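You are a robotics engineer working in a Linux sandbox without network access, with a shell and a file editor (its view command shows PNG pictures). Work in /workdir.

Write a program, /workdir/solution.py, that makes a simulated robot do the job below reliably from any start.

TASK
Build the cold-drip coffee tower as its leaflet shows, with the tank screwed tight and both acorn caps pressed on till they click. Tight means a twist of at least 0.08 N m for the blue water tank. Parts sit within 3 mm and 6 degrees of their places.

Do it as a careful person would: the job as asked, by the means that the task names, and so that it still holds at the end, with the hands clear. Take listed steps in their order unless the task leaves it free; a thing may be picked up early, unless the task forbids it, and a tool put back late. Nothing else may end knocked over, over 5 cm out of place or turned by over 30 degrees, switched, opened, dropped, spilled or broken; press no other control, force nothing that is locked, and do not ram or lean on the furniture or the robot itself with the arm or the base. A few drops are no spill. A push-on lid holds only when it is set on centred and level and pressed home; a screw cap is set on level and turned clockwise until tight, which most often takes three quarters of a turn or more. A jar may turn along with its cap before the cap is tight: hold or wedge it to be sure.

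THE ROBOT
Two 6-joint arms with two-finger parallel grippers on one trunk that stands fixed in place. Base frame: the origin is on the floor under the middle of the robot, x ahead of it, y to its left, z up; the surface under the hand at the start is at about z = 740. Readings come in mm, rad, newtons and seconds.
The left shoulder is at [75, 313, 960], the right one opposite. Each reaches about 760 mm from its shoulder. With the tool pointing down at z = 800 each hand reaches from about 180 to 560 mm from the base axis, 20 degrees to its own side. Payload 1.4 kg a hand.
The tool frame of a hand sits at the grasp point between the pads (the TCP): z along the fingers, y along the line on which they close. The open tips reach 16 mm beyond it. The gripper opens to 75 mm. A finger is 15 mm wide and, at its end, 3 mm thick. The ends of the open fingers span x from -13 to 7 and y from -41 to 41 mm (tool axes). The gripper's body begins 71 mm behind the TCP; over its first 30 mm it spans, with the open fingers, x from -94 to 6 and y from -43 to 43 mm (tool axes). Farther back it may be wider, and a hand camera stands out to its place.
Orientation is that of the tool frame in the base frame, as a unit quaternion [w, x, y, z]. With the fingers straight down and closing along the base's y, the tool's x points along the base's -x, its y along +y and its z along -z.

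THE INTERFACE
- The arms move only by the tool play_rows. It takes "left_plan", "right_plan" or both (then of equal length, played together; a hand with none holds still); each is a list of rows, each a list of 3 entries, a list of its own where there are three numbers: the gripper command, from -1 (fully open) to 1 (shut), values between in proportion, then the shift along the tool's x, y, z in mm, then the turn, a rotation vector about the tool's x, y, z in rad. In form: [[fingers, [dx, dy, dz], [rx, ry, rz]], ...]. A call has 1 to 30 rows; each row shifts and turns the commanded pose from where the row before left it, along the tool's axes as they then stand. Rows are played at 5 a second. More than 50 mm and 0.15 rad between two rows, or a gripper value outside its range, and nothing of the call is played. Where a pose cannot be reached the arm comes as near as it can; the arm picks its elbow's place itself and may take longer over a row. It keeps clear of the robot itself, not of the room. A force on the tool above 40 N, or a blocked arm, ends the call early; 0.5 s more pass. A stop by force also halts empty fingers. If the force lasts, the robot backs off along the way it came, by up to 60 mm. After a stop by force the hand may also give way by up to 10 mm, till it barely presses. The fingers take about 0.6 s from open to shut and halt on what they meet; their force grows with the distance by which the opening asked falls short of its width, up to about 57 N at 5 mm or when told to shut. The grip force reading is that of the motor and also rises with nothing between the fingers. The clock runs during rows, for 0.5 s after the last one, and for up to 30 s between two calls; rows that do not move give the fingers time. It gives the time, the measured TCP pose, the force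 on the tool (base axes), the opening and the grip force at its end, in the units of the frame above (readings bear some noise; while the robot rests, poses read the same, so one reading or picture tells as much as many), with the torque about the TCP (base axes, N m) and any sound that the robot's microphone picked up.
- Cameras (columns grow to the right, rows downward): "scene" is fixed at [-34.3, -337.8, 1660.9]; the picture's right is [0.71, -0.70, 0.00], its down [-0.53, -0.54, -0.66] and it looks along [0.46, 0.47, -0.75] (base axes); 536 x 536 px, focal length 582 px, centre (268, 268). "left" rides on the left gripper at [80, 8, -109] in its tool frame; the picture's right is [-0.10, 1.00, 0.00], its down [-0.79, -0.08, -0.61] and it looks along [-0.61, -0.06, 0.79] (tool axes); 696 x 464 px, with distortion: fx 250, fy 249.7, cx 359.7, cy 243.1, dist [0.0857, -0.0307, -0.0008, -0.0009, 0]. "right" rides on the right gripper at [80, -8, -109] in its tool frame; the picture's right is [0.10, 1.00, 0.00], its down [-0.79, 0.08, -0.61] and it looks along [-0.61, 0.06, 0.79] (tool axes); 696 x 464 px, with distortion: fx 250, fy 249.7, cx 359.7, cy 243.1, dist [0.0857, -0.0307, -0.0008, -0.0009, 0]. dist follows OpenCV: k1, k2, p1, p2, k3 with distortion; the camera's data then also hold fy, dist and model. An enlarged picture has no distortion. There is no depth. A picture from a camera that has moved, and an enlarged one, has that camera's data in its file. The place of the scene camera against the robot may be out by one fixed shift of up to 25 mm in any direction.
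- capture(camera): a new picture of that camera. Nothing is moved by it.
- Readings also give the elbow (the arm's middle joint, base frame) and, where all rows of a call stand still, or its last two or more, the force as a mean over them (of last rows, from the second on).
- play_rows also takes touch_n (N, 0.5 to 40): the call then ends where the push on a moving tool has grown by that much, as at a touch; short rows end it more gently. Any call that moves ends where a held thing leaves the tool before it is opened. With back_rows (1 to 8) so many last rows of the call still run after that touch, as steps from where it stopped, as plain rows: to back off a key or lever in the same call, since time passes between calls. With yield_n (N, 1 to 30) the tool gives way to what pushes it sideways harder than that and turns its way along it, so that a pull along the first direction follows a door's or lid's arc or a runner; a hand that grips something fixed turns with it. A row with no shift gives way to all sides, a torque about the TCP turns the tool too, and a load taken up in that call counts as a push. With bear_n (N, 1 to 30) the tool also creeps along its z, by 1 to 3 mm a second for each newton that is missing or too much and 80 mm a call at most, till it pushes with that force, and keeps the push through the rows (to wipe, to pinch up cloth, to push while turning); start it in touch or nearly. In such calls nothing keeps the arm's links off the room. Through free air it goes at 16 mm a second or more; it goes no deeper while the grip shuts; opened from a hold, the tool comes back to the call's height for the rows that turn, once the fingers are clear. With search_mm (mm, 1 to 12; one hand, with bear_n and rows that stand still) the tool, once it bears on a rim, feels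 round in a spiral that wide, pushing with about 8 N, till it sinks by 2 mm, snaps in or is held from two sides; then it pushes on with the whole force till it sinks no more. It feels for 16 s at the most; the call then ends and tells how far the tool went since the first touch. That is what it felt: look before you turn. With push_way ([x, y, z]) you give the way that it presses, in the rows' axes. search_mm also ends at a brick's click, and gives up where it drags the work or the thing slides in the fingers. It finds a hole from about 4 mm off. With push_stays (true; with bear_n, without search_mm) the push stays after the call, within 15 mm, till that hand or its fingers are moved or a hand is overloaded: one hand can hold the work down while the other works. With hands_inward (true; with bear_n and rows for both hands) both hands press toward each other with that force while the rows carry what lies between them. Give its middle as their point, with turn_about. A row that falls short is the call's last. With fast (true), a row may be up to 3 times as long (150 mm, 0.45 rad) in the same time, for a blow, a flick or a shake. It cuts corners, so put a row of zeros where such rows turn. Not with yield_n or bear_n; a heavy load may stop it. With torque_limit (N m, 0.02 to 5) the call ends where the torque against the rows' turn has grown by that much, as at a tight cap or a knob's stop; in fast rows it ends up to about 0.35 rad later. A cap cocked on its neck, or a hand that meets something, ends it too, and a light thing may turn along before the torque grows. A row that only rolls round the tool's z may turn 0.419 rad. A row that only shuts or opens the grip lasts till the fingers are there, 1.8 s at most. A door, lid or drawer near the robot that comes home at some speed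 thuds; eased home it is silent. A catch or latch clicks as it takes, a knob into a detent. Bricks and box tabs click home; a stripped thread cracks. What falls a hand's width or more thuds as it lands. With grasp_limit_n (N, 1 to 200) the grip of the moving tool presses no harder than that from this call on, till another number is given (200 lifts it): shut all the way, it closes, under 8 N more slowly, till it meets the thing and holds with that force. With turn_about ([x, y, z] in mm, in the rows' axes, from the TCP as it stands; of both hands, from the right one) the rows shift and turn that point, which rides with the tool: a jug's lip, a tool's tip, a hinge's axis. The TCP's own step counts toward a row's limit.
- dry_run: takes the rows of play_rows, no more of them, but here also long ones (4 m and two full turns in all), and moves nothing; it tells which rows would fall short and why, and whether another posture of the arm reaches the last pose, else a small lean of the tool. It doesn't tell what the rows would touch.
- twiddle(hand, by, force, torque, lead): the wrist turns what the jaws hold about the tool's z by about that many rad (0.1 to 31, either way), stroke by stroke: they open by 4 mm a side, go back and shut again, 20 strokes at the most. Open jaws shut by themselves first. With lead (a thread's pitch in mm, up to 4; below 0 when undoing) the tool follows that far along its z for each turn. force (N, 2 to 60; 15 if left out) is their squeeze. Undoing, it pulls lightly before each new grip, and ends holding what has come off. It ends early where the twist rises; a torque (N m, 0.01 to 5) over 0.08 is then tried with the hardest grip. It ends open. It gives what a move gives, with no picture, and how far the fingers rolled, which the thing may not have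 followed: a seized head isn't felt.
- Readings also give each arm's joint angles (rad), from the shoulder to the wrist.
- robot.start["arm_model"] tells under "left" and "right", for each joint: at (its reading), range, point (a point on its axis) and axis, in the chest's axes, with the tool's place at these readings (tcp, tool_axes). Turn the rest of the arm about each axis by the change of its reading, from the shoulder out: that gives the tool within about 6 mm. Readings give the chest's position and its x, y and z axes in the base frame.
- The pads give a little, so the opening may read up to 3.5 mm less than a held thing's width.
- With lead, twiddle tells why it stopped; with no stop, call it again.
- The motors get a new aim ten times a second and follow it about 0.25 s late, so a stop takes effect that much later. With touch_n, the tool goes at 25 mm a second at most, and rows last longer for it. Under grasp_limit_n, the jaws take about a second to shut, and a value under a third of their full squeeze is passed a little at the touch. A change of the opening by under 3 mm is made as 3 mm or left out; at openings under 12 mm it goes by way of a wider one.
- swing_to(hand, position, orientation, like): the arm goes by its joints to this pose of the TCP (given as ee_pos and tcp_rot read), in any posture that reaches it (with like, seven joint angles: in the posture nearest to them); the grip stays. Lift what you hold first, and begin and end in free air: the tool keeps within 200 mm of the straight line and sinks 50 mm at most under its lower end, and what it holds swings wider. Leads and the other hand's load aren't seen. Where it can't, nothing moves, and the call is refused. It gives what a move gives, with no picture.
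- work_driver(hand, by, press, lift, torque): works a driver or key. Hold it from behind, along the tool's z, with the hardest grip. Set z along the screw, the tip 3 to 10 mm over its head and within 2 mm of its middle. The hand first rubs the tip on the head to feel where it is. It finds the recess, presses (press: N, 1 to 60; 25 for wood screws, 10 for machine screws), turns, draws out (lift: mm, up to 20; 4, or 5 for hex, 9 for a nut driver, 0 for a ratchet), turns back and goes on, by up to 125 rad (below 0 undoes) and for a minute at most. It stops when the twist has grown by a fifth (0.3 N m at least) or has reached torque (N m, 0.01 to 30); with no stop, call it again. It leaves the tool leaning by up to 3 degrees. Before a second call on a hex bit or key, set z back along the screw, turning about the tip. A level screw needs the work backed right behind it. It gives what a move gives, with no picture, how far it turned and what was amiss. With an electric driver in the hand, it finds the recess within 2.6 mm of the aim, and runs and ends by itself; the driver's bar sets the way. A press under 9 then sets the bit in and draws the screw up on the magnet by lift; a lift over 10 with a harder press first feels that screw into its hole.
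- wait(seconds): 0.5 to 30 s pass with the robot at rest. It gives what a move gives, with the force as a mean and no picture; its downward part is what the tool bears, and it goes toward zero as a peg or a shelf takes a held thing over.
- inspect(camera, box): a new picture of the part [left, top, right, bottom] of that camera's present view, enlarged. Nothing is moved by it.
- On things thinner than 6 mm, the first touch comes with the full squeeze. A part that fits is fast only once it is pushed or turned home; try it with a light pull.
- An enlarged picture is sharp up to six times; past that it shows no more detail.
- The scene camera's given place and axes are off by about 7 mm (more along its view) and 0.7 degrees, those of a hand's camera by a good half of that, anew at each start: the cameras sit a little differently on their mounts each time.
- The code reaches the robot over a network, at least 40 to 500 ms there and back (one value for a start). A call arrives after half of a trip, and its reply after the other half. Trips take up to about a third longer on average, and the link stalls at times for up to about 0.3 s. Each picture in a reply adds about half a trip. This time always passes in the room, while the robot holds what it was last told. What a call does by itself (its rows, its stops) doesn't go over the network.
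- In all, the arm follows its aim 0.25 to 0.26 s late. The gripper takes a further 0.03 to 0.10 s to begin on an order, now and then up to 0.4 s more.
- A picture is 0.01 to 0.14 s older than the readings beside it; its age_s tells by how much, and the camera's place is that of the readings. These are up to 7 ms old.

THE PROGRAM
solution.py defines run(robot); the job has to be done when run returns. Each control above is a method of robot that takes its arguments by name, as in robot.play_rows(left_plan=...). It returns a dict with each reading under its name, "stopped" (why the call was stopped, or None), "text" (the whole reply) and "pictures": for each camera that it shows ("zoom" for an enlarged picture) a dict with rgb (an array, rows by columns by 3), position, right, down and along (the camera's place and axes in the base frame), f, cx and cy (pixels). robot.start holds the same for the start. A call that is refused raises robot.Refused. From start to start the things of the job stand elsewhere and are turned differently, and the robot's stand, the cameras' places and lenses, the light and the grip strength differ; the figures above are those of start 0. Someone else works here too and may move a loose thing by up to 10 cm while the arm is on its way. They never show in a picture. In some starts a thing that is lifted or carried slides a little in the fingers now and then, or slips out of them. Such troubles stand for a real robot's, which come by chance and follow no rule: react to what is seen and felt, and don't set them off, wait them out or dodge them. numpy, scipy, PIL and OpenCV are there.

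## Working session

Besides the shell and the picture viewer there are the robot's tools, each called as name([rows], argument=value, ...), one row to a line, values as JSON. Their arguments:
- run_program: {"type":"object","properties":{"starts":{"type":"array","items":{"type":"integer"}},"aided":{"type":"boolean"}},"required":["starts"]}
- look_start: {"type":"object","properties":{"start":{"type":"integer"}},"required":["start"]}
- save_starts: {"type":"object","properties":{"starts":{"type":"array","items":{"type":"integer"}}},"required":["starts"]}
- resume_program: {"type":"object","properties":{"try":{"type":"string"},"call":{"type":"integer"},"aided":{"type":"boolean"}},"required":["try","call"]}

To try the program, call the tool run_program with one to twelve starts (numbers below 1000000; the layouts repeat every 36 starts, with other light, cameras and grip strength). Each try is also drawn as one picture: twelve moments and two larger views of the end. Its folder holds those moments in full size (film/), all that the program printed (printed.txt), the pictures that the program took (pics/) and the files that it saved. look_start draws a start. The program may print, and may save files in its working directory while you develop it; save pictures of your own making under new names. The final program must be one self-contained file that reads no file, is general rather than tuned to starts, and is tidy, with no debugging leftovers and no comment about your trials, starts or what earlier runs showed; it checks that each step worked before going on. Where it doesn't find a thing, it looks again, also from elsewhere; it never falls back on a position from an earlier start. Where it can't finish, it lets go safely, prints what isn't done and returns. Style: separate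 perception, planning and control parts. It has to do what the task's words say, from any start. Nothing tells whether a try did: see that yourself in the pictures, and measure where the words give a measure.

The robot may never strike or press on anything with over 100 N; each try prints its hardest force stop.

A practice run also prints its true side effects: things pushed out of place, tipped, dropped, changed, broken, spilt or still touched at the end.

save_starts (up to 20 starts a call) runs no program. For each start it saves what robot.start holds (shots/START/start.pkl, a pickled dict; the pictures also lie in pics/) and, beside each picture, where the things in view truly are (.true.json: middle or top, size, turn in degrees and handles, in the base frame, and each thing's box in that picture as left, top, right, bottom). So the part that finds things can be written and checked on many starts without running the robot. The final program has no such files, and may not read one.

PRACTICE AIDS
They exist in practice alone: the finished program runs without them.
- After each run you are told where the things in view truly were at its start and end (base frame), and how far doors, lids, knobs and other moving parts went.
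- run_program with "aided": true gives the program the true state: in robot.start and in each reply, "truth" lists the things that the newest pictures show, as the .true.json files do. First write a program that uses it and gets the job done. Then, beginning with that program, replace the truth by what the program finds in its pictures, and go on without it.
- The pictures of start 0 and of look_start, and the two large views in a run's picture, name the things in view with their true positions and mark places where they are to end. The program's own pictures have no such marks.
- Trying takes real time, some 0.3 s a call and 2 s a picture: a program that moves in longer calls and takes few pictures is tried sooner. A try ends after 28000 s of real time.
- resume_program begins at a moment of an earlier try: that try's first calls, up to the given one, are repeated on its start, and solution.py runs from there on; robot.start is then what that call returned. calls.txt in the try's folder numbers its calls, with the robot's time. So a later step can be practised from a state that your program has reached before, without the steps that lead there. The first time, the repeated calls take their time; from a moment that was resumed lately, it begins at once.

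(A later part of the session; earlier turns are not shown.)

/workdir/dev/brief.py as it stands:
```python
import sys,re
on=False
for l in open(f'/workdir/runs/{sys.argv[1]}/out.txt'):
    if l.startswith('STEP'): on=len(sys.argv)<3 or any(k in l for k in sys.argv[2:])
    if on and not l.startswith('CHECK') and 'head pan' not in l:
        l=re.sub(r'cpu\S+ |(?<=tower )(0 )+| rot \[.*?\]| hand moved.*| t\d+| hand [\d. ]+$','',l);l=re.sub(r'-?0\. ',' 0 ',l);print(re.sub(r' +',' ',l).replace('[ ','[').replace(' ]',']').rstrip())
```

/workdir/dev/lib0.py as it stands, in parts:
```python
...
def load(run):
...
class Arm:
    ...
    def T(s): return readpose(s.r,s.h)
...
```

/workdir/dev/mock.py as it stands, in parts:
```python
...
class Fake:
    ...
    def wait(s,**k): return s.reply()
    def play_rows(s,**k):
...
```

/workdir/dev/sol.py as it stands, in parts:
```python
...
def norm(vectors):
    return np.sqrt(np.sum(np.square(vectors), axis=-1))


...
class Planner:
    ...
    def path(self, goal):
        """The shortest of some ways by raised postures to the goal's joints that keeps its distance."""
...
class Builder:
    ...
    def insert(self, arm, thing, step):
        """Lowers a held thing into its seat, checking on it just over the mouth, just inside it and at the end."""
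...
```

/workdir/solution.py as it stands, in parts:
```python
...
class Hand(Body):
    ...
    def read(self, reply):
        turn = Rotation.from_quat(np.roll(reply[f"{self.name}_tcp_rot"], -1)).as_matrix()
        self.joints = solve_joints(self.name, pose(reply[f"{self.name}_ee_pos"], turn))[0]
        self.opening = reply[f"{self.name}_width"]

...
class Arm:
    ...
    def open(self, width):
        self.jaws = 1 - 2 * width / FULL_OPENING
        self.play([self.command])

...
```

View /workdir/tmp/m.png

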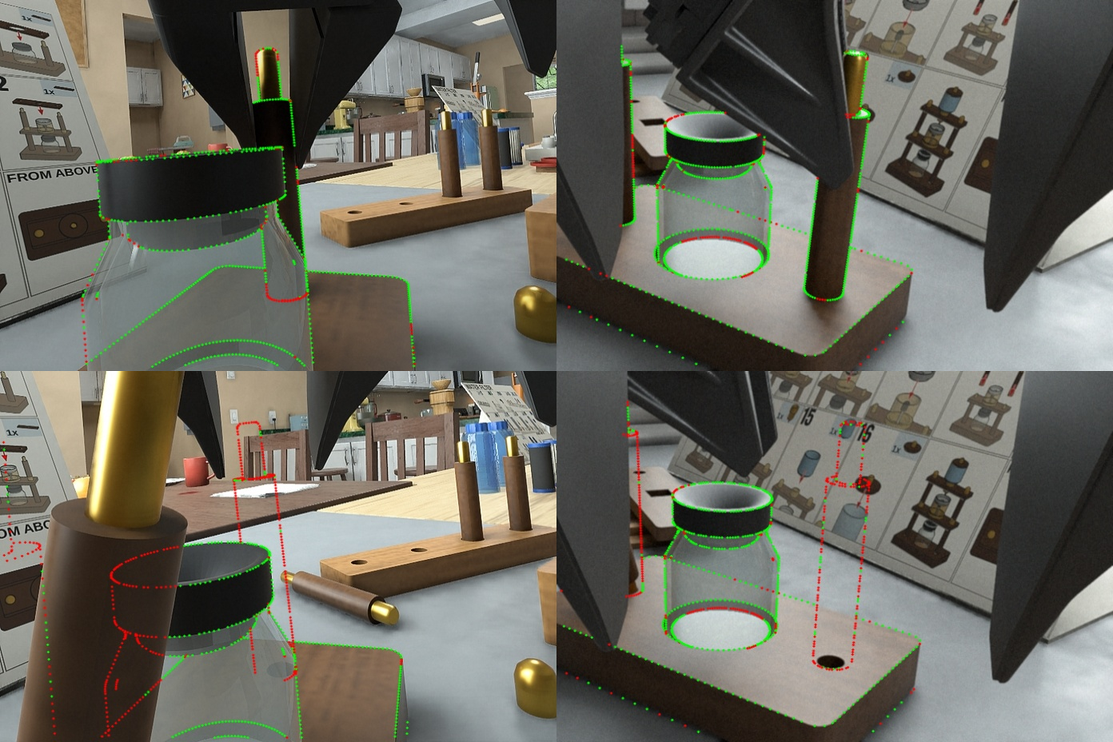

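```bash
cd /workdir && cat > dev/rd.py <<'EOF'
import sys; sys.path.insert(0,'/workdir/dev')
import lib0,numpy as np
L=lib0.load('/workdir/runs/'+sys.argv[1]);last={}
for n in range(int(sys.argv[2]),min(int(sys.argv[3])+1,len(L))):
    e=L[n];r=e['r']
    if e['name']=='inspect': continue
    h=e['tag']['h'];T={}
    for t in r.get('truth') or []:
        k=t['name'][:7]+t['name'][-2:];k+="'"*(k in T);T[k]='%d,%d,%d/%d/%d'%(*t['centre'],t['yaw'],t['tilt'])
    ch=' '.join(k+':'+v for k,v in T.items() if last and last.get(k)!=v and (len(sys.argv)<5 or any(a in k for a in sys.argv[4:])));last=T
    print(n,'t%.1f'%r['time_s'],e['tag']['where'][-2],*r[h+'_ee_pos'],'w',r[h+'_width'],'g',r[h+'_grip_force'],'F',*r[h+'_wrist_force'],r.get('heard',''),ch)
EOF
python3 dev/rd.py 016_start6 257 263; python3 dev/rd.py 016_start13 266 273;python3 dev/rd.py 016_start14 276 283
```

```text
257 t336.2 nudge 576.2 152.6 832.4 w 17.0 g 29.9 F -2.4 1.2 5.4  
258 t337.2 nudge 576.1 152.6 833.1 w 17.0 g 30.3 F 2.9 0.4 1.4  
261 t339.2 shut 576.5 152.3 832.8 w 17.5 g 6.9 F -2.2 0.2 1.1  
262 t340.3 open 577.0 152.1 833.0 w 31.5 g 0.0 F -0.7 0.2 0.4  tower bse:549,206,753/-61/0 cork paad:549,206,754/-166/0 small cfe:550,206,789/-147/0 carafe el:550,206,821/-91/0 two-pinst:512,267,817/-95/8 two-pinst':582,152,813/-107/4
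263 t342.6 follow 544.1 179.9 866.0 w 31.5 g 0.0 F 3.6 -1.4 -2.2  cork paad:550,207,754/-168/0 small cfe:550,206,789/-152/0 carafe el:550,207,821/-96/0 two-pinst:504,254,820/-72/17 two-pinst':656,31,749/82/90
266 t395.8 nudge 473.1 161.9 821.5 w 16.8 g 27.7 F -3.2 2.2 4.1  
267 t396.8 nudge 473.6 161.6 821.4 w 16.8 g 28.6 F -4.9 1.7 4.9  carafe el:516,207,821/-140/0 two-pinst':479,155,813/-103/4
268 t397.9 nudge 473.9 162.2 821.7 w 16.8 g 28.3 F 2.1 -0.7 -1.0  
271 t400.7 shut 473.8 162.3 821.6 w 17.4 g 6.8 F 2.0 0.4 -0.3  
272 t401.9 open 473.8 161.9 821.6 w 32.4 g 0.0 F 2.1 0.0 -0.7  tower bse:516,207,753/-127/0 cork paad:516,207,754/-132/0 small cfe:516,207,789/-148/0 two-pinst:554,259,813/-60/1 two-pinst':530,114,814/-93/63
273 t404.2 follow 440.2 196.4 848.6 w 32.4 g 0.1 F 2.9 0.5 -1.6  two-pinst:554,258,813/-60/0 two-pinst':567,84,749/-128/90
276 t342.0 nudge 513.7 189.5 822.0 w 16.9 g 27.0 F -4.2 1.5 4.9  
277 t343.0 nudge 515.0 189.0 821.9 w 16.9 g 27.2 F -4.5 1.5 5.1  two-pinst:516,185,813/-113/3
278 t343.9 nudge 515.6 188.6 821.7 w 16.9 g 27.1 F -4.4 1.0 5.4  two-pinst:517,184,813/-113/3
281 t346.3 shut 516.1 188.1 821.8 w 17.5 g 7.0 F -3.2 1.8 4.6  two-pinst:517,184,813/-113/4
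282 t347.4 open 513.8 188.6 814.4 w 32.4 g 0.1 F -2.0 -0.1 1.8  tower bse:549,242,753/-117/0 cork paad:549,242,754/-132/0 small cfe:548,242,789/-148/0 carafe el:548,242,821/-150/0 two-pinst:494,206,824/-59/25 two-pinst':575,296,813/-88/4
283 t349.6 follow 473.0 217.9 837.0 w 32.4 g 0.1 F 3.2 -0.4 -2.8  tower bse:547,243,753/-117/0 cork paad:547,244,754/-133/0 small cfe:546,244,789/-152/0 carafe el:547,245,821/-152/0 two-pinst:451,233,764/-154/109 two-pinst':630,386,749/-90/90 square-lf:629,478,757/-112/0
```

```bash
cd /workdir && cat > dev/jolts.py <<'EOF'
# calls in which the fingers open or shut and something jumps
import sys,glob; sys.path.insert(0,'/workdir/dev')
import lib0,numpy as np,collections
N=collections.Counter()
for run in sorted(sum((glob.glob('/workdir/runs/%s*'%a) for a in sys.argv[1:]),[])):
    L=lib0.load(run);prev=None;out=[]
    for n,e in enumerate(L):
        r=e['r']
        if e['name']=='play_rows' and prev and e['tag'] and 'where' in e['tag']:
            w=e['tag']['where'];k=w[-2];h=e['tag']['h']
            if k in('open','shut'):
                N[k]+=1;J=[]
                for t in r.get('truth') or []:
                    P=[p for p in prevT if p['name']==t['name']]
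                    if len(P)<sum(x['name']==t['name'] for x in r['truth']): continue
                    p=min(P,key=lambda p:np.linalg.norm(np.subtract(p['centre'],t['centre'])));d=np.subtract(t['centre'],p['centre']);y=(t['yaw']-p['yaw']+180)%360-180
                    if np.hypot(*d[:2])>4 or d[2]>1.5 or abs(y)>6 or t['tilt']-p['tilt']>3: J.append('%s%s y%d t%d>%d'%(t['name'][:9],d.astype(int),y,p['tilt'],t['tilt']))
                dh=np.linalg.norm(np.subtract(r[h+'_ee_pos'],prev[h+'_ee_pos']))
                if J or dh>4.5: out.append('  %d %s/%s hand %.0f %s'%(n,w[-3],k,dh,' '.join(J[:2])))
        if 'left_ee_pos' in r: prev=r
        prevT=r.get('truth') or []
    if out: print(run.split('/')[-1]);print('\n'.join(out[:6]))
print(N)
EOF
python3 dev/jolts.py 010 011 012 015 016 | head -50; for s in 0 3 4 6 7 11 13 14 17 18; do python3 dev/brief.py 016_start$s "two-pin" | grep -B1 -E "shut left 1(7.[3-9]|8)" | grep -oE "tilt [0-9.]+( head.*)?" | tr '\n' ' ' | sed 's/tilt //g'; echo " s$s"; done
```

```text
012_start2
  380 let_go/open hand 0 amber bre[-4  2  0] y0 t2>0 stemmed f[-4  2  0] y0 t2>0
  410 let_go/open hand 0 stemmed f[-4  1  0] y1 t2>0 drip dish[-5  2 -1] y1 t2>0
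  442 let_go/open hand 0 socket po[-2 -4  0] y-1 t1>0
012_start9
  319 let_go/open hand 2 two-pin p[ 0 -1  0] y-7 t0>0 two-pin p[0 0 0] y-7 t0>0
015_start10
  87 let_go/open hand 5 
  124 let_go/open hand 5 
  209 pick/shut hand 2 two-pin p[-3 -3  1] y0 t0>1
  610 draw_nearer/shut hand 5 
016_start0
  798 let_go/open hand 1 two-pin p[-5 -2  0] y4 t2>4 two-pin p[-6 -2  0] y-2 t2>4
016_start11
  211 let_go/open hand 0 two-pin p[-2  0  0] y34 t3>1
  258 let_go/open hand 0 two-pin p[-4  1  0] y4 t4>0
  592 let_go/open hand 5 
016_start13
  272 let_go/open hand 0 two-pin p[0 0 0] y22 t0>1 two-pin p[ 51 -41   1] y10 t4>63
016_start14
  67 pick/shut hand 4 cork pad[-1  4  1] y2 t0>0
  91 let_go/open hand 6 
  183 pick/shut hand 3 two-pin p[4 2 0] y-4 t0>2
  225 let_go/open hand 3 two-pin p[-2  2  0] y11 t2>1
  282 let_go/open hand 8 tower bas[ 5 -1  0] y1 t0>0 cork pad[ 5 -1  0] y1 t0>0
016_start17
  243 let_go/open hand 4 two-pin p[0 2 1] y14 t2>4
  614 let_go/open hand 5 
  952 press_dome/shut hand 7 
  1059 let_go/open hand 0 socket po[-4  1 -1] y-1 t2>0 drip valv[-5  0  0] y0 t1>0
  1081 pick/shut hand 5 
016_start18
  91 let_go/open hand 6 
  264 let_go/open hand 6 
016_start3
  437 let_go/open hand 7 stemmed f[-4  2  0] y0 t3>0
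  863 let_go/open hand 2 drip dish[-4  2 -1] y0 t2>0 socket po[-4  1 -1] y0 t2>0
016_start4
  126 let_go/open hand 5 
  224 let_go/open hand 6 
  892 press_dome/shut hand 5 
016_start6
  262 let_go/open hand 1 two-pin p[-5  4  4] y-11 t0>8
Counter({'shut': 326, 'open': 191})
1.9 45 head -6 1.4 43 head -19  s0
0.4 41 head 1 0.9 49 head -11  s3
4.1 70 head -2 0.8 70 head 22  s4
3.6 55 head -2 2.6 54 head -37  s6
0.8 34 head -3 1.9 40 head -27  s7
3.1 39 head 4 3.7 45 head -22  s11
0.9 60 head -7 3.4 64 head -44  s13
0.7 70 head -23 3.2 70 head -34  s14
0.8 40 head -1 1.3 49 head -12  s17
0.4 40 head -11 1.6 49 head -23  s18
```

```bash
cd /workdir && python3 dev/rd.py 016_start7 343 346 brass; python3 dev/rd.py 016_start11 643 646 square; cat > dev/x_head.py <<'EOF'
import numpy as np
def show(r,label,*names):
    print(label,'t%.1f'%r['time_s'],*r['left_ee_pos'],'w',r['left_width'],'g',r['left_grip_force'],r.get('heard',''),r['stopped'] or '',' '.join('%s:%d,%d,%d/%d/%d'%(t['name'][:5],*t['centre'],t['yaw'],t['tilt']) for t in r['truth'] if any(n in t['name'] for n in names)))
def grip(robot,w,n=1,**k): return robot.play_rows(left_plan=[[1-2*w/75,[0,0,0],[0,0,0]]]*n,**k)
EOF
cat dev/x_head.py > solution.py; cat >> solution.py <<'EOF'
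def run(robot):
    show(robot.wait(seconds=1),'wait','two-pin')
    for w in (14,17,20,23,26,29,32): show(grip(robot,w),w,'two-pin')
EOF
```

```text
343 t459.5 follow 370.9 335.5 763.4 w 70.7 g 0.0 F -2.6 -0.8 1.0  
344 t461.2 shut 372.7 335.7 763.6 w 55.1 g 21.9 F -0.8 0.2 0.5  brass car:372,335,748/-101/0
345 t463.5 follow 371.7 336.1 812.3 w 55.9 g 0.1 F 0.6 -0.5 -2.6  brass car:371,335,772/-101/2
643 t923.2 nudge 623.2 447.0 766.2 w 61.5 g 0.1 F -9.1 -2.9 0.6  
644 t925.0 shut 623.2 447.3 764.6 w 48.0 g 32.0 F 1.6 1.1 2.4  square-lf:623,451,757/-100/0
645 t928.5 follow 623.7 443.7 809.0 w 0.0 g 0.1 F -2.3 -1.3 -1.1  square-lf:625,452,757/-103/0
```

resume_program(try="016_start13", call=271, aided=true)

```text
start 13: the program ran to its end; ended at 412 s after 8 calls; force stops 0; side effects: none; picture: runs/017_start13/film.png
truly, at the start (base frame, mm): tower base middle [515.0, 208.0, 753.0], turned -127.0 degrees; cork pad middle [444.0, 622.0, 756.0], turned -126.0 degrees; small carafe middle [383.0, 512.0, 770.0], turned -107.0 degrees; carafe funnel middle [331.0, 383.0, 750.0], turned -109.0 degrees; two-pin post middle [690.0, 45.0, 809.0], turned -85.0 degrees; two-pin post middle [696.0, -15.0, 809.0], turned -85.0 degrees; round-hole shelf middle [500.0, 482.0, 757.0], turned -93.0 degrees; brass collar middle [354.0, 297.0, 747.0], turned -61.0 degrees; amber brew cup middle [336.0, 195.0, 770.0], turned -93.0 degrees; stemmed filter middle [375.0, 135.0, 765.0], turned -90.0 degrees; drip dish middle [356.0, 65.0, 747.0], turned -113.0 degrees; socket post middle [701.0, -74.0, 798.0], turned -85.0 degrees; socket post middle [707.0, -134.0, 798.0], turned -85.0 degrees; square-hole shelf middle [593.0, 476.0, 757.0], turned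 -93.0 degrees; drip valve middle [488.0, 2.0, 772.0], turned -89.0 degrees; tank lid middle [402.0, -197.0, 752.0], turned -101.0 degrees
truly, at the end (base frame, mm): tower base middle [522.0, 215.0, 753.0], turned -126.0 degrees; cork pad middle [521.0, 215.0, 754.0], turned -128.0 degrees; small carafe middle [522.0, 215.0, 789.0], turned -137.0 degrees; carafe funnel middle [523.0, 215.0, 821.0], turned -136.0 degrees; two-pin post middle [559.0, 267.0, 813.0], turned -71.0 degrees; two-pin post middle [484.0, 164.0, 813.0], turned -90.0 degrees; round-hole shelf middle [500.0, 482.0, 757.0], turned -93.0 degrees; brass collar middle [354.0, 297.0, 747.0], turned -61.0 degrees; amber brew cup middle [336.0, 195.0, 770.0], turned -93.0 degrees; stemmed filter middle [375.0, 135.0, 765.0], turned -90.0 degrees; drip dish middle [356.0, 65.0, 747.0], turned -113.0 degrees; socket post middle [699.0, -74.0, 798.0], turned -83.0 degrees; socket post middle [705.0, -133.0, 798.0], turned -83.0 degrees; square-hole shelf middle [593.0, 476.0, 757.0], turned -93.0 degrees; drip valve middle [488.0, 2.0, 772.0], turned -89.0 degrees; tank lid middle [402.0, -197.0, 752.0], turned -101.0 degrees
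wait t402.5 473.7 162.4 821.6 w 17.4 g 6.7   two-p:554,259,813/-82/0 two-p:479,155,813/-103/4
14 t403.6 473.7 162.4 821.6 w 17.4 g 6.9   two-p:554,259,813/-82/0 two-p:479,155,813/-103/4
17 t404.7 473.6 162.0 821.6 w 16.6 g 57.2   two-p:554,259,813/-82/0 two-p:479,155,813/-103/4
20 t406.3 482.3 164.2 834.0 w 20.4 g 0.2   two-p:561,263,813/-80/3 two-p:484,164,813/-91/0
23 t407.9 480.6 163.8 830.9 w 23.4 g 0.1   two-p:559,267,813/-71/0 two-p:484,164,813/-90/0
26 t409.1 478.5 163.8 829.3 w 26.4 g 0.1   two-p:559,267,813/-71/0 two-p:484,164,813/-90/0
29 t410.7 477.4 163.9 828.1 w 29.4 g 0.1   two-p:559,267,813/-71/0 two-p:484,164,813/-90/0
32 t412.2 477.4 163.9 828.1 w 32.4 g 0.1   two-p:559,267,813/-71/0 two-p:484,164,813/-90/0
```

```bash
cd /workdir && echo 0 > tmp/counter; cat >> dev/x_head.py <<'EOF'
from scipy.spatial.transform import Rotation
def variant():
    k=int(open('/workdir/tmp/counter').read());open('/workdir/tmp/counter','w').write(str(k+1));return k
def move(robot,r,d,n=4,g=1.0,**k):
    R=Rotation.from_quat(np.roll(r['left_tcp_rot'],-1)).as_matrix();return robot.play_rows(left_plan=[[g,(R.T@np.array(d,float)/n).tolist(),[0,0,0]]]*n,**k)
EOF
cat dev/x_head.py > solution.py; cat >> solution.py <<'EOF'
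def run(robot):
    k=variant();r=robot.start
    if k==0:
        r=move(robot,r,(0,0,16),grasp_limit_n=20);show(r,'lifted','two-pin');show(grip(robot,32),'open','two-pin')
    if k==1:
        r=move(robot,r,(-5,5,0),grasp_limit_n=20);show(r,'back','two-pin');show(grip(robot,32),'open','two-pin')
    if k==2:
        show(grip(robot,32,grasp_limit_n=200),'open','two-pin')
    for i in range(4):
        grip(robot,0,2,grasp_limit_n=30);show(grip(robot,32),'again','two-pin')
EOF
```

```text
(no output)
```

resume_program(try="016_start13", call=271, aided=true)

```text
start 13: the program ran to its end; ended at 417 s after 10 calls; force stops 0; side effects: none; picture: runs/018_start13/film.png
truly, at the start (base frame, mm): tower base middle [515.0, 208.0, 753.0], turned -127.0 degrees; cork pad middle [444.0, 622.0, 756.0], turned -126.0 degrees; small carafe middle [383.0, 512.0, 770.0], turned -107.0 degrees; carafe funnel middle [331.0, 383.0, 750.0], turned -109.0 degrees; two-pin post middle [690.0, 45.0, 809.0], turned -85.0 degrees; two-pin post middle [696.0, -15.0, 809.0], turned -85.0 degrees; round-hole shelf middle [500.0, 482.0, 757.0], turned -93.0 degrees; brass collar middle [354.0, 297.0, 747.0], turned -61.0 degrees; amber brew cup middle [336.0, 195.0, 770.0], turned -93.0 degrees; stemmed filter middle [375.0, 135.0, 765.0], turned -90.0 degrees; drip dish middle [356.0, 65.0, 747.0], turned -113.0 degrees; socket post middle [701.0, -74.0, 798.0], turned -85.0 degrees; socket post middle [707.0, -134.0, 798.0], turned -85.0 degrees; square-hole shelf middle [593.0, 476.0, 757.0], turned -93.0 degrees; drip valve middle [488.0, 2.0, 772.0], turned -89.0 degrees; tank lid middle [402.0, -197.0, 752.0], turned -101.0 degrees
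truly, at the end (base frame, mm): tower base middle [517.0, 206.0, 753.0], turned -126.0 degrees; cork pad middle [518.0, 206.0, 754.0], turned -132.0 degrees; small carafe middle [517.0, 206.0, 789.0], turned -150.0 degrees; carafe funnel middle [518.0, 206.0, 821.0], turned -140.0 degrees; two-pin post middle [554.0, 258.0, 813.0], turned -69.0 degrees; two-pin post middle [480.0, 154.0, 813.0], turned -115.0 degrees; round-hole shelf middle [500.0, 482.0, 757.0], turned -93.0 degrees; brass collar middle [354.0, 297.0, 747.0], turned -61.0 degrees; amber brew cup middle [336.0, 195.0, 770.0], turned -93.0 degrees; stemmed filter middle [375.0, 135.0, 765.0], turned -90.0 degrees; drip dish middle [356.0, 65.0, 747.0], turned -113.0 degrees; socket post middle [699.0, -74.0, 798.0], turned -83.0 degrees; socket post middle [705.0, -133.0, 798.0], turned -83.0 degrees; square-hole shelf middle [593.0, 476.0, 757.0], turned -93.0 degrees; drip valve middle [488.0, 2.0, 772.0], turned -89.0 degrees; tank lid middle [402.0, -197.0, 752.0], turned -101.0 degrees
lifted t402.4 472.5 162.1 834.5 w 16.9 g 20.6   two-p:554,259,813/-82/0 two-p:478,155,826/-103/3
open t403.6 471.0 162.4 834.7 w 31.9 g 0.1   two-p:554,259,813/-71/1 two-p:481,149,819/-119/10
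again t407.2 470.9 163.8 834.3 w 31.9 g 0.0   two-p:554,258,813/-69/0 two-p:479,156,813/-114/2
again t410.6 471.2 163.1 834.8 w 31.8 g 0.0   two-p:554,258,813/-69/0 two-p:479,154,813/-114/0
again t414.0 471.1 162.3 835.4 w 31.8 g 0.1   two-p:554,258,813/-69/0 two-p:480,154,813/-114/0
again t417.2 473.7 162.5 837.4 w 31.8 g 0.0   two-p:554,258,813/-69/0 two-p:480,154,813/-115/0
```

resume_program(try="016_start13", call=271, aided=true)

```text
start 13: the program ran to its end; ended at 417 s after 10 calls; force stops 0; side effects: none; picture: runs/019_start13/film.png
truly, at the start (base frame, mm): tower base middle [515.0, 208.0, 753.0], turned -127.0 degrees; cork pad middle [444.0, 622.0, 756.0], turned -126.0 degrees; small carafe middle [383.0, 512.0, 770.0], turned -107.0 degrees; carafe funnel middle [331.0, 383.0, 750.0], turned -109.0 degrees; two-pin post middle [690.0, 45.0, 809.0], turned -85.0 degrees; two-pin post middle [696.0, -15.0, 809.0], turned -85.0 degrees; round-hole shelf middle [500.0, 482.0, 757.0], turned -93.0 degrees; brass collar middle [354.0, 297.0, 747.0], turned -61.0 degrees; amber brew cup middle [336.0, 195.0, 770.0], turned -93.0 degrees; stemmed filter middle [375.0, 135.0, 765.0], turned -90.0 degrees; drip dish middle [356.0, 65.0, 747.0], turned -113.0 degrees; socket post middle [701.0, -74.0, 798.0], turned -85.0 degrees; socket post middle [707.0, -134.0, 798.0], turned -85.0 degrees; square-hole shelf middle [593.0, 476.0, 757.0], turned -93.0 degrees; drip valve middle [488.0, 2.0, 772.0], turned -89.0 degrees; tank lid middle [402.0, -197.0, 752.0], turned -101.0 degrees
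truly, at the end (base frame, mm): tower base middle [517.0, 207.0, 753.0], turned -128.0 degrees; cork pad middle [517.0, 207.0, 754.0], turned -134.0 degrees; small carafe middle [517.0, 207.0, 789.0], turned -151.0 degrees; carafe funnel middle [518.0, 207.0, 821.0], turned -141.0 degrees; two-pin post middle [557.0, 258.0, 813.0], turned -72.0 degrees; two-pin post middle [477.0, 157.0, 813.0], turned -97.0 degrees; round-hole shelf middle [500.0, 482.0, 757.0], turned -93.0 degrees; brass collar middle [354.0, 297.0, 747.0], turned -61.0 degrees; amber brew cup middle [336.0, 195.0, 770.0], turned -93.0 degrees; stemmed filter middle [375.0, 135.0, 765.0], turned -90.0 degrees; drip dish middle [356.0, 65.0, 747.0], turned -113.0 degrees; socket post middle [699.0, -74.0, 798.0], turned -83.0 degrees; socket post middle [705.0, -133.0, 798.0], turned -83.0 degrees; square-hole shelf middle [593.0, 476.0, 757.0], turned -93.0 degrees; drip valve middle [488.0, 2.0, 772.0], turned -89.0 degrees; tank lid middle [402.0, -197.0, 752.0], turned -101.0 degrees
back t402.4 472.7 164.1 822.8 w 16.9 g 20.6   two-p:554,259,813/-82/0 two-p:478,155,815/-103/3
open t403.6 469.3 164.6 820.3 w 31.9 g 0.1   two-p:558,258,813/-72/1 two-p:478,157,813/-95/0
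again t406.8 469.2 166.5 820.2 w 31.9 g 0.1   two-p:557,258,813/-72/0 two-p:477,157,813/-96/0
again t410.0 468.6 166.2 820.6 w 31.9 g 0.1   two-p:557,258,813/-72/0 two-p:477,157,813/-97/0
again t413.4 468.9 166.5 820.3 w 31.9 g 0.1   two-p:557,258,813/-72/0 two-p:477,157,813/-97/0
again t416.6 468.9 166.4 820.3 w 31.9 g 0.1   two-p:557,258,813/-72/0 two-p:477,157,813/-97/0
```

resume_program(try="016_start13", call=271, aided=true)

```text
start 13: the program ran to its end; ended at 416 s after 9 calls; force stops 0; side effects: none; picture: runs/020_start13/film.png
truly, at the start (base frame, mm): tower base middle [515.0, 208.0, 753.0], turned -127.0 degrees; cork pad middle [444.0, 622.0, 756.0], turned -126.0 degrees; small carafe middle [383.0, 512.0, 770.0], turned -107.0 degrees; carafe funnel middle [331.0, 383.0, 750.0], turned -109.0 degrees; two-pin post middle [690.0, 45.0, 809.0], turned -85.0 degrees; two-pin post middle [696.0, -15.0, 809.0], turned -85.0 degrees; round-hole shelf middle [500.0, 482.0, 757.0], turned -93.0 degrees; brass collar middle [354.0, 297.0, 747.0], turned -61.0 degrees; amber brew cup middle [336.0, 195.0, 770.0], turned -93.0 degrees; stemmed filter middle [375.0, 135.0, 765.0], turned -90.0 degrees; drip dish middle [356.0, 65.0, 747.0], turned -113.0 degrees; socket post middle [701.0, -74.0, 798.0], turned -85.0 degrees; socket post middle [707.0, -134.0, 798.0], turned -85.0 degrees; square-hole shelf middle [593.0, 476.0, 757.0], turned -93.0 degrees; drip valve middle [488.0, 2.0, 772.0], turned -89.0 degrees; tank lid middle [402.0, -197.0, 752.0], turned -101.0 degrees
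truly, at the end (base frame, mm): tower base middle [516.0, 207.0, 753.0], turned -127.0 degrees; cork pad middle [516.0, 207.0, 754.0], turned -132.0 degrees; small carafe middle [516.0, 207.0, 789.0], turned -148.0 degrees; carafe funnel middle [516.0, 207.0, 821.0], turned -140.0 degrees; two-pin post middle [554.0, 258.0, 813.0], turned -60.0 degrees; two-pin post middle [567.0, 84.0, 749.0], turned -128.0 degrees; round-hole shelf middle [500.0, 482.0, 757.0], turned -93.0 degrees; brass collar middle [354.0, 297.0, 747.0], turned -61.0 degrees; amber brew cup middle [336.0, 195.0, 770.0], turned -93.0 degrees; stemmed filter middle [375.0, 135.0, 765.0], turned -90.0 degrees; drip dish middle [356.0, 65.0, 747.0], turned -113.0 degrees; socket post middle [699.0, -74.0, 798.0], turned -83.0 degrees; socket post middle [705.0, -133.0, 798.0], turned -83.0 degrees; square-hole shelf middle [593.0, 476.0, 757.0], turned -93.0 degrees; drip valve middle [488.0, 2.0, 772.0], turned -89.0 degrees; tank lid middle [402.0, -197.0, 752.0], turned -101.0 degrees
open t401.9 473.7 162.0 821.6 w 32.4 g 0.0   two-p:554,259,813/-60/1 two-p:530,114,814/-93/63
again t405.5 473.8 162.8 821.5 w 31.9 g 0.1   two-p:554,258,813/-60/0 two-p:567,84,749/-128/90
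again t409.1 473.8 162.8 821.5 w 31.9 g 0.0   two-p:554,258,813/-60/0 two-p:567,84,749/-128/90
again t412.7 473.7 162.6 821.4 w 31.9 g 0.1   two-p:554,258,813/-60/0 two-p:567,84,749/-128/90
again t416.3 473.7 162.5 821.4 w 31.9 g 0.0   two-p:554,258,813/-60/0 two-p:567,84,749/-128/90
```

```bash
cd /workdir && cat dev/x_head.py > solution.py; cat >> solution.py <<'EOF'
def run(robot):
    r=robot.start
    r=move(robot,r,(0,0,40),grasp_limit_n=20);r=move(robot,r,(60,-70,0),6);r=move(robot,r,(0,0,-45),6);show(r,'moved','two-pin','base')
    show(grip(robot,32),'open','two-pin','base');show(robot.wait(seconds=0.5),'w','two-pin');show(robot.wait(seconds=2),'w','two-pin')
EOF
python3 dev/brief.py 016_start13 "post', -1" | sed -E 's/(lower [0-9]+ \w+) .* (\S+)$/\1 \2/; s/moved //; s/tower [0-9 ]+//' | head -20
```

```text
STEP ('two-pin post', -1)
 look 31 c237 two-pin sup 0.84 [1. -1.8 -0.1 0 0 0]
 steer 2 True [-0.7 -0.8 -0.5]
 shut left 16.9 tilt 65 head -25
 look 32 c242 two-pin sup 0.76 [-1.5 0.5 -1.1 1.2 0.6 -0.4]
 look 33 c246 two-pin sup 0.66 [0.7 -1.5 0.3 -0.9 -1. -0.1] off seat [-3.4 0.7 28.] tilt 0.9
 lower 2 True 0.2,0.2,-0.8
 look 34 c251 two-pin sup 0.65 [0.7 1.6 -0.1 0 0.1 0.3] off seat [1.1 2.2 20.1] tilt 0.6
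 lower 1 True 1.3,1.7,0.2
 look 35 c254 two-pin sup 0.66 [0.1 -0.1 0.1 0 -0.1 0] off seat [1.2 1.8 17.2] tilt 0.7
 lower 4 True -0.3,0.0,-0.1
 look 36 c260 two-pin sup 0.73 [0.1 0.2 0.1 0.1 0 0] off seat [-0.4 0.2 9.2] tilt 1.3
 lower 8 False 2.5,-0.9,1.1
 look 37 c270 two-pin sup 0.73 [-2.9 1.2 0.1 1.5 1.9 -0.1] off seat [-0.5 0.2 0.6] tilt 3.4
 shut left 17.4 tilt 64 head -44
 look 38 c275 two-pin sup 0.18 [-0.6 -1.2 -0.1 0.7 -0.8 0.3] off seat [-0.6 -0.9 0] tilt 1.1
FAIL Setback("the two-pin post isn't seen at the tower") [('run', 1961), ('accomplish', 1858), ('build', 1841), ('let_go', 1776), ('look_at_tower', 1641)]
```

resume_program(try="016_start13", call=271, aided=true)

```text
start 13: the program ran to its end; ended at 412 s after 6 calls; force stops 0; side effects: none; picture: runs/021_start13/film.png
truly, at the start (base frame, mm): tower base middle [515.0, 208.0, 753.0], turned -127.0 degrees; cork pad middle [444.0, 622.0, 756.0], turned -126.0 degrees; small carafe middle [383.0, 512.0, 770.0], turned -107.0 degrees; carafe funnel middle [331.0, 383.0, 750.0], turned -109.0 degrees; two-pin post middle [690.0, 45.0, 809.0], turned -85.0 degrees; two-pin post middle [696.0, -15.0, 809.0], turned -85.0 degrees; round-hole shelf middle [500.0, 482.0, 757.0], turned -93.0 degrees; brass collar middle [354.0, 297.0, 747.0], turned -61.0 degrees; amber brew cup middle [336.0, 195.0, 770.0], turned -93.0 degrees; stemmed filter middle [375.0, 135.0, 765.0], turned -90.0 degrees; drip dish middle [356.0, 65.0, 747.0], turned -113.0 degrees; socket post middle [701.0, -74.0, 798.0], turned -85.0 degrees; socket post middle [707.0, -134.0, 798.0], turned -85.0 degrees; square-hole shelf middle [593.0, 476.0, 757.0], turned -93.0 degrees; drip valve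 middle [488.0, 2.0, 772.0], turned -89.0 degrees; tank lid middle [402.0, -197.0, 752.0], turned -101.0 degrees
truly, at the end (base frame, mm): tower base middle [515.0, 208.0, 753.0], turned -127.0 degrees; cork pad middle [516.0, 208.0, 754.0], turned -133.0 degrees; small carafe middle [515.0, 208.0, 789.0], turned -150.0 degrees; carafe funnel middle [516.0, 207.0, 821.0], turned -140.0 degrees; two-pin post middle [554.0, 259.0, 813.0], turned -82.0 degrees; two-pin post middle [536.0, 86.0, 801.0], turned -103.0 degrees; round-hole shelf middle [500.0, 482.0, 757.0], turned -93.0 degrees; brass collar middle [354.0, 297.0, 747.0], turned -61.0 degrees; amber brew cup middle [336.0, 195.0, 770.0], turned -93.0 degrees; stemmed filter middle [375.0, 135.0, 765.0], turned -90.0 degrees; drip dish middle [356.0, 65.0, 747.0], turned -113.0 degrees; socket post middle [699.0, -74.0, 798.0], turned -83.0 degrees; socket post middle [705.0, -133.0, 798.0], turned -83.0 degrees; square-hole shelf middle [593.0, 476.0, 757.0], turned -93.0 degrees; drip valve middle [488.0, 2.0, 772.0], turned -89.0 degrees; tank lid middle [402.0, -197.0, 752.0], turned -101.0 degrees
moved t406.4 533.7 91.9 823.9 w 16.9 g 20.2   tower:515,208,753/-127/0 two-p:554,259,813/-82/0 two-p:539,84,817/-103/3
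open t407.8 533.7 92.0 824.1 w 31.9 g 0.0   tower:515,208,753/-127/0 two-p:554,259,813/-82/0 two-p:537,86,801/-103/0
w t409.1 533.7 92.0 824.1 w 31.9 g 0.0   two-p:554,259,813/-82/0 two-p:536,86,801/-103/0
w t412.1 533.7 92.0 824.1 w 31.9 g 0.2   two-p:554,259,813/-82/0 two-p:536,86,801/-103/0
```

```bash
cd /workdir && cat dev/x_head.py > solution.py; cat >> solution.py <<'EOF'
def posts(r): return [t for t in r['truth'] if t['name']=='two-pin post']
def run(robot):
    r=robot.start
    r=move(robot,r,(-5,5,0),grasp_limit_n=20);r=grip(robot,32);r=move(robot,r,(3,-3,3),g=0.15);out=[]
    for lift,size in ((0,7),(12,0),(12,6),(-6,7)):
        out.append('\n%d %d:'%(lift,size))
        for a in (-40,140,50,-130,-10,-70,-40,170):
            d=np.array([size*np.cos(np.radians(a)),size*np.sin(np.radians(a)),lift])
            grip(robot,0,2,grasp_limit_n=30);r=move(robot,r,d,2);A=posts(r);grip(robot,32);r=move(robot,r,-d,2,g=0.15);B=posts(r)
            out.append('z%d t%d>%d y%d,%d |'%(A[1]['centre'][2]-813,A[1]['tilt'],B[1]['tilt'],B[0]['yaw']-A[0]['yaw'],B[1]['yaw']-A[1]['yaw']))
            if B[1]['tilt']>20: return print(*out)
    print(*out)
EOF
```

```text
(no output)
```

resume_program(try="016_start13", call=271, aided=true)

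```text
start 13: the program ran to its end; ended at 522 s after 83 calls; force stops 0; side effects: none; picture: runs/022_start13/film.png
truly, at the start (base frame, mm): tower base middle [515.0, 208.0, 753.0], turned -127.0 degrees; cork pad middle [444.0, 622.0, 756.0], turned -126.0 degrees; small carafe middle [383.0, 512.0, 770.0], turned -107.0 degrees; carafe funnel middle [331.0, 383.0, 750.0], turned -109.0 degrees; two-pin post middle [690.0, 45.0, 809.0], turned -85.0 degrees; two-pin post middle [696.0, -15.0, 809.0], turned -85.0 degrees; round-hole shelf middle [500.0, 482.0, 757.0], turned -93.0 degrees; brass collar middle [354.0, 297.0, 747.0], turned -61.0 degrees; amber brew cup middle [336.0, 195.0, 770.0], turned -93.0 degrees; stemmed filter middle [375.0, 135.0, 765.0], turned -90.0 degrees; drip dish middle [356.0, 65.0, 747.0], turned -113.0 degrees; socket post middle [701.0, -74.0, 798.0], turned -85.0 degrees; socket post middle [707.0, -134.0, 798.0], turned -85.0 degrees; square-hole shelf middle [593.0, 476.0, 757.0], turned -93.0 degrees; drip valve middle [488.0, 2.0, 772.0], turned -89.0 degrees; tank lid middle [402.0, -197.0, 752.0], turned -101.0 degrees
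truly, at the end (base frame, mm): tower base middle [517.0, 203.0, 753.0], turned -129.0 degrees; cork pad middle [518.0, 203.0, 754.0], turned -137.0 degrees; small carafe middle [517.0, 203.0, 789.0], turned -158.0 degrees; carafe funnel middle [517.0, 203.0, 821.0], turned -153.0 degrees; two-pin post middle [645.0, 340.0, 749.0], turned -168.0 degrees; two-pin post middle [564.0, 97.0, 759.0], turned -130.0 degrees; round-hole shelf middle [500.0, 482.0, 757.0], turned -93.0 degrees; brass collar middle [354.0, 297.0, 747.0], turned -61.0 degrees; amber brew cup middle [336.0, 195.0, 770.0], turned -93.0 degrees; stemmed filter middle [375.0, 135.0, 765.0], turned -90.0 degrees; drip dish middle [356.0, 65.0, 747.0], turned -113.0 degrees; socket post middle [699.0, -74.0, 798.0], turned -83.0 degrees; socket post middle [705.0, -133.0, 798.0], turned -83.0 degrees; square-hole shelf middle [593.0, 476.0, 757.0], turned -93.0 degrees; drip valve middle [488.0, 2.0, 772.0], turned -89.0 degrees; tank lid middle [402.0, -197.0, 752.0], turned -101.0 degrees

0 7: z0 t1>0 y0,0 | z2 t2>0 y-96,-20 | z0 t1>0 y0,0 | z0 t0>0 y0,0 | z0 t2>0 y0,0 | z0 t0>0 y0,0 | z0 t1>0 y0,0 | z0 t2>0 y0,-35 | 
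12 0: z6 t0>0 y0,0 | z4 t1>0 y0,0 | z6 t1>0 y0,9 | z4 t1>0 y0,0 | z5 t1>0 y0,0 | z4 t1>0 y0,0 | z6 t1>0 y0,0 | z5 t1>0 y0,1 | 
12 6: z2 t2>1 y0,72 | z7 t2>0 y0,-2 | z3 t1>0 y0,1 | z7 t0>104 y0,-33 |
```

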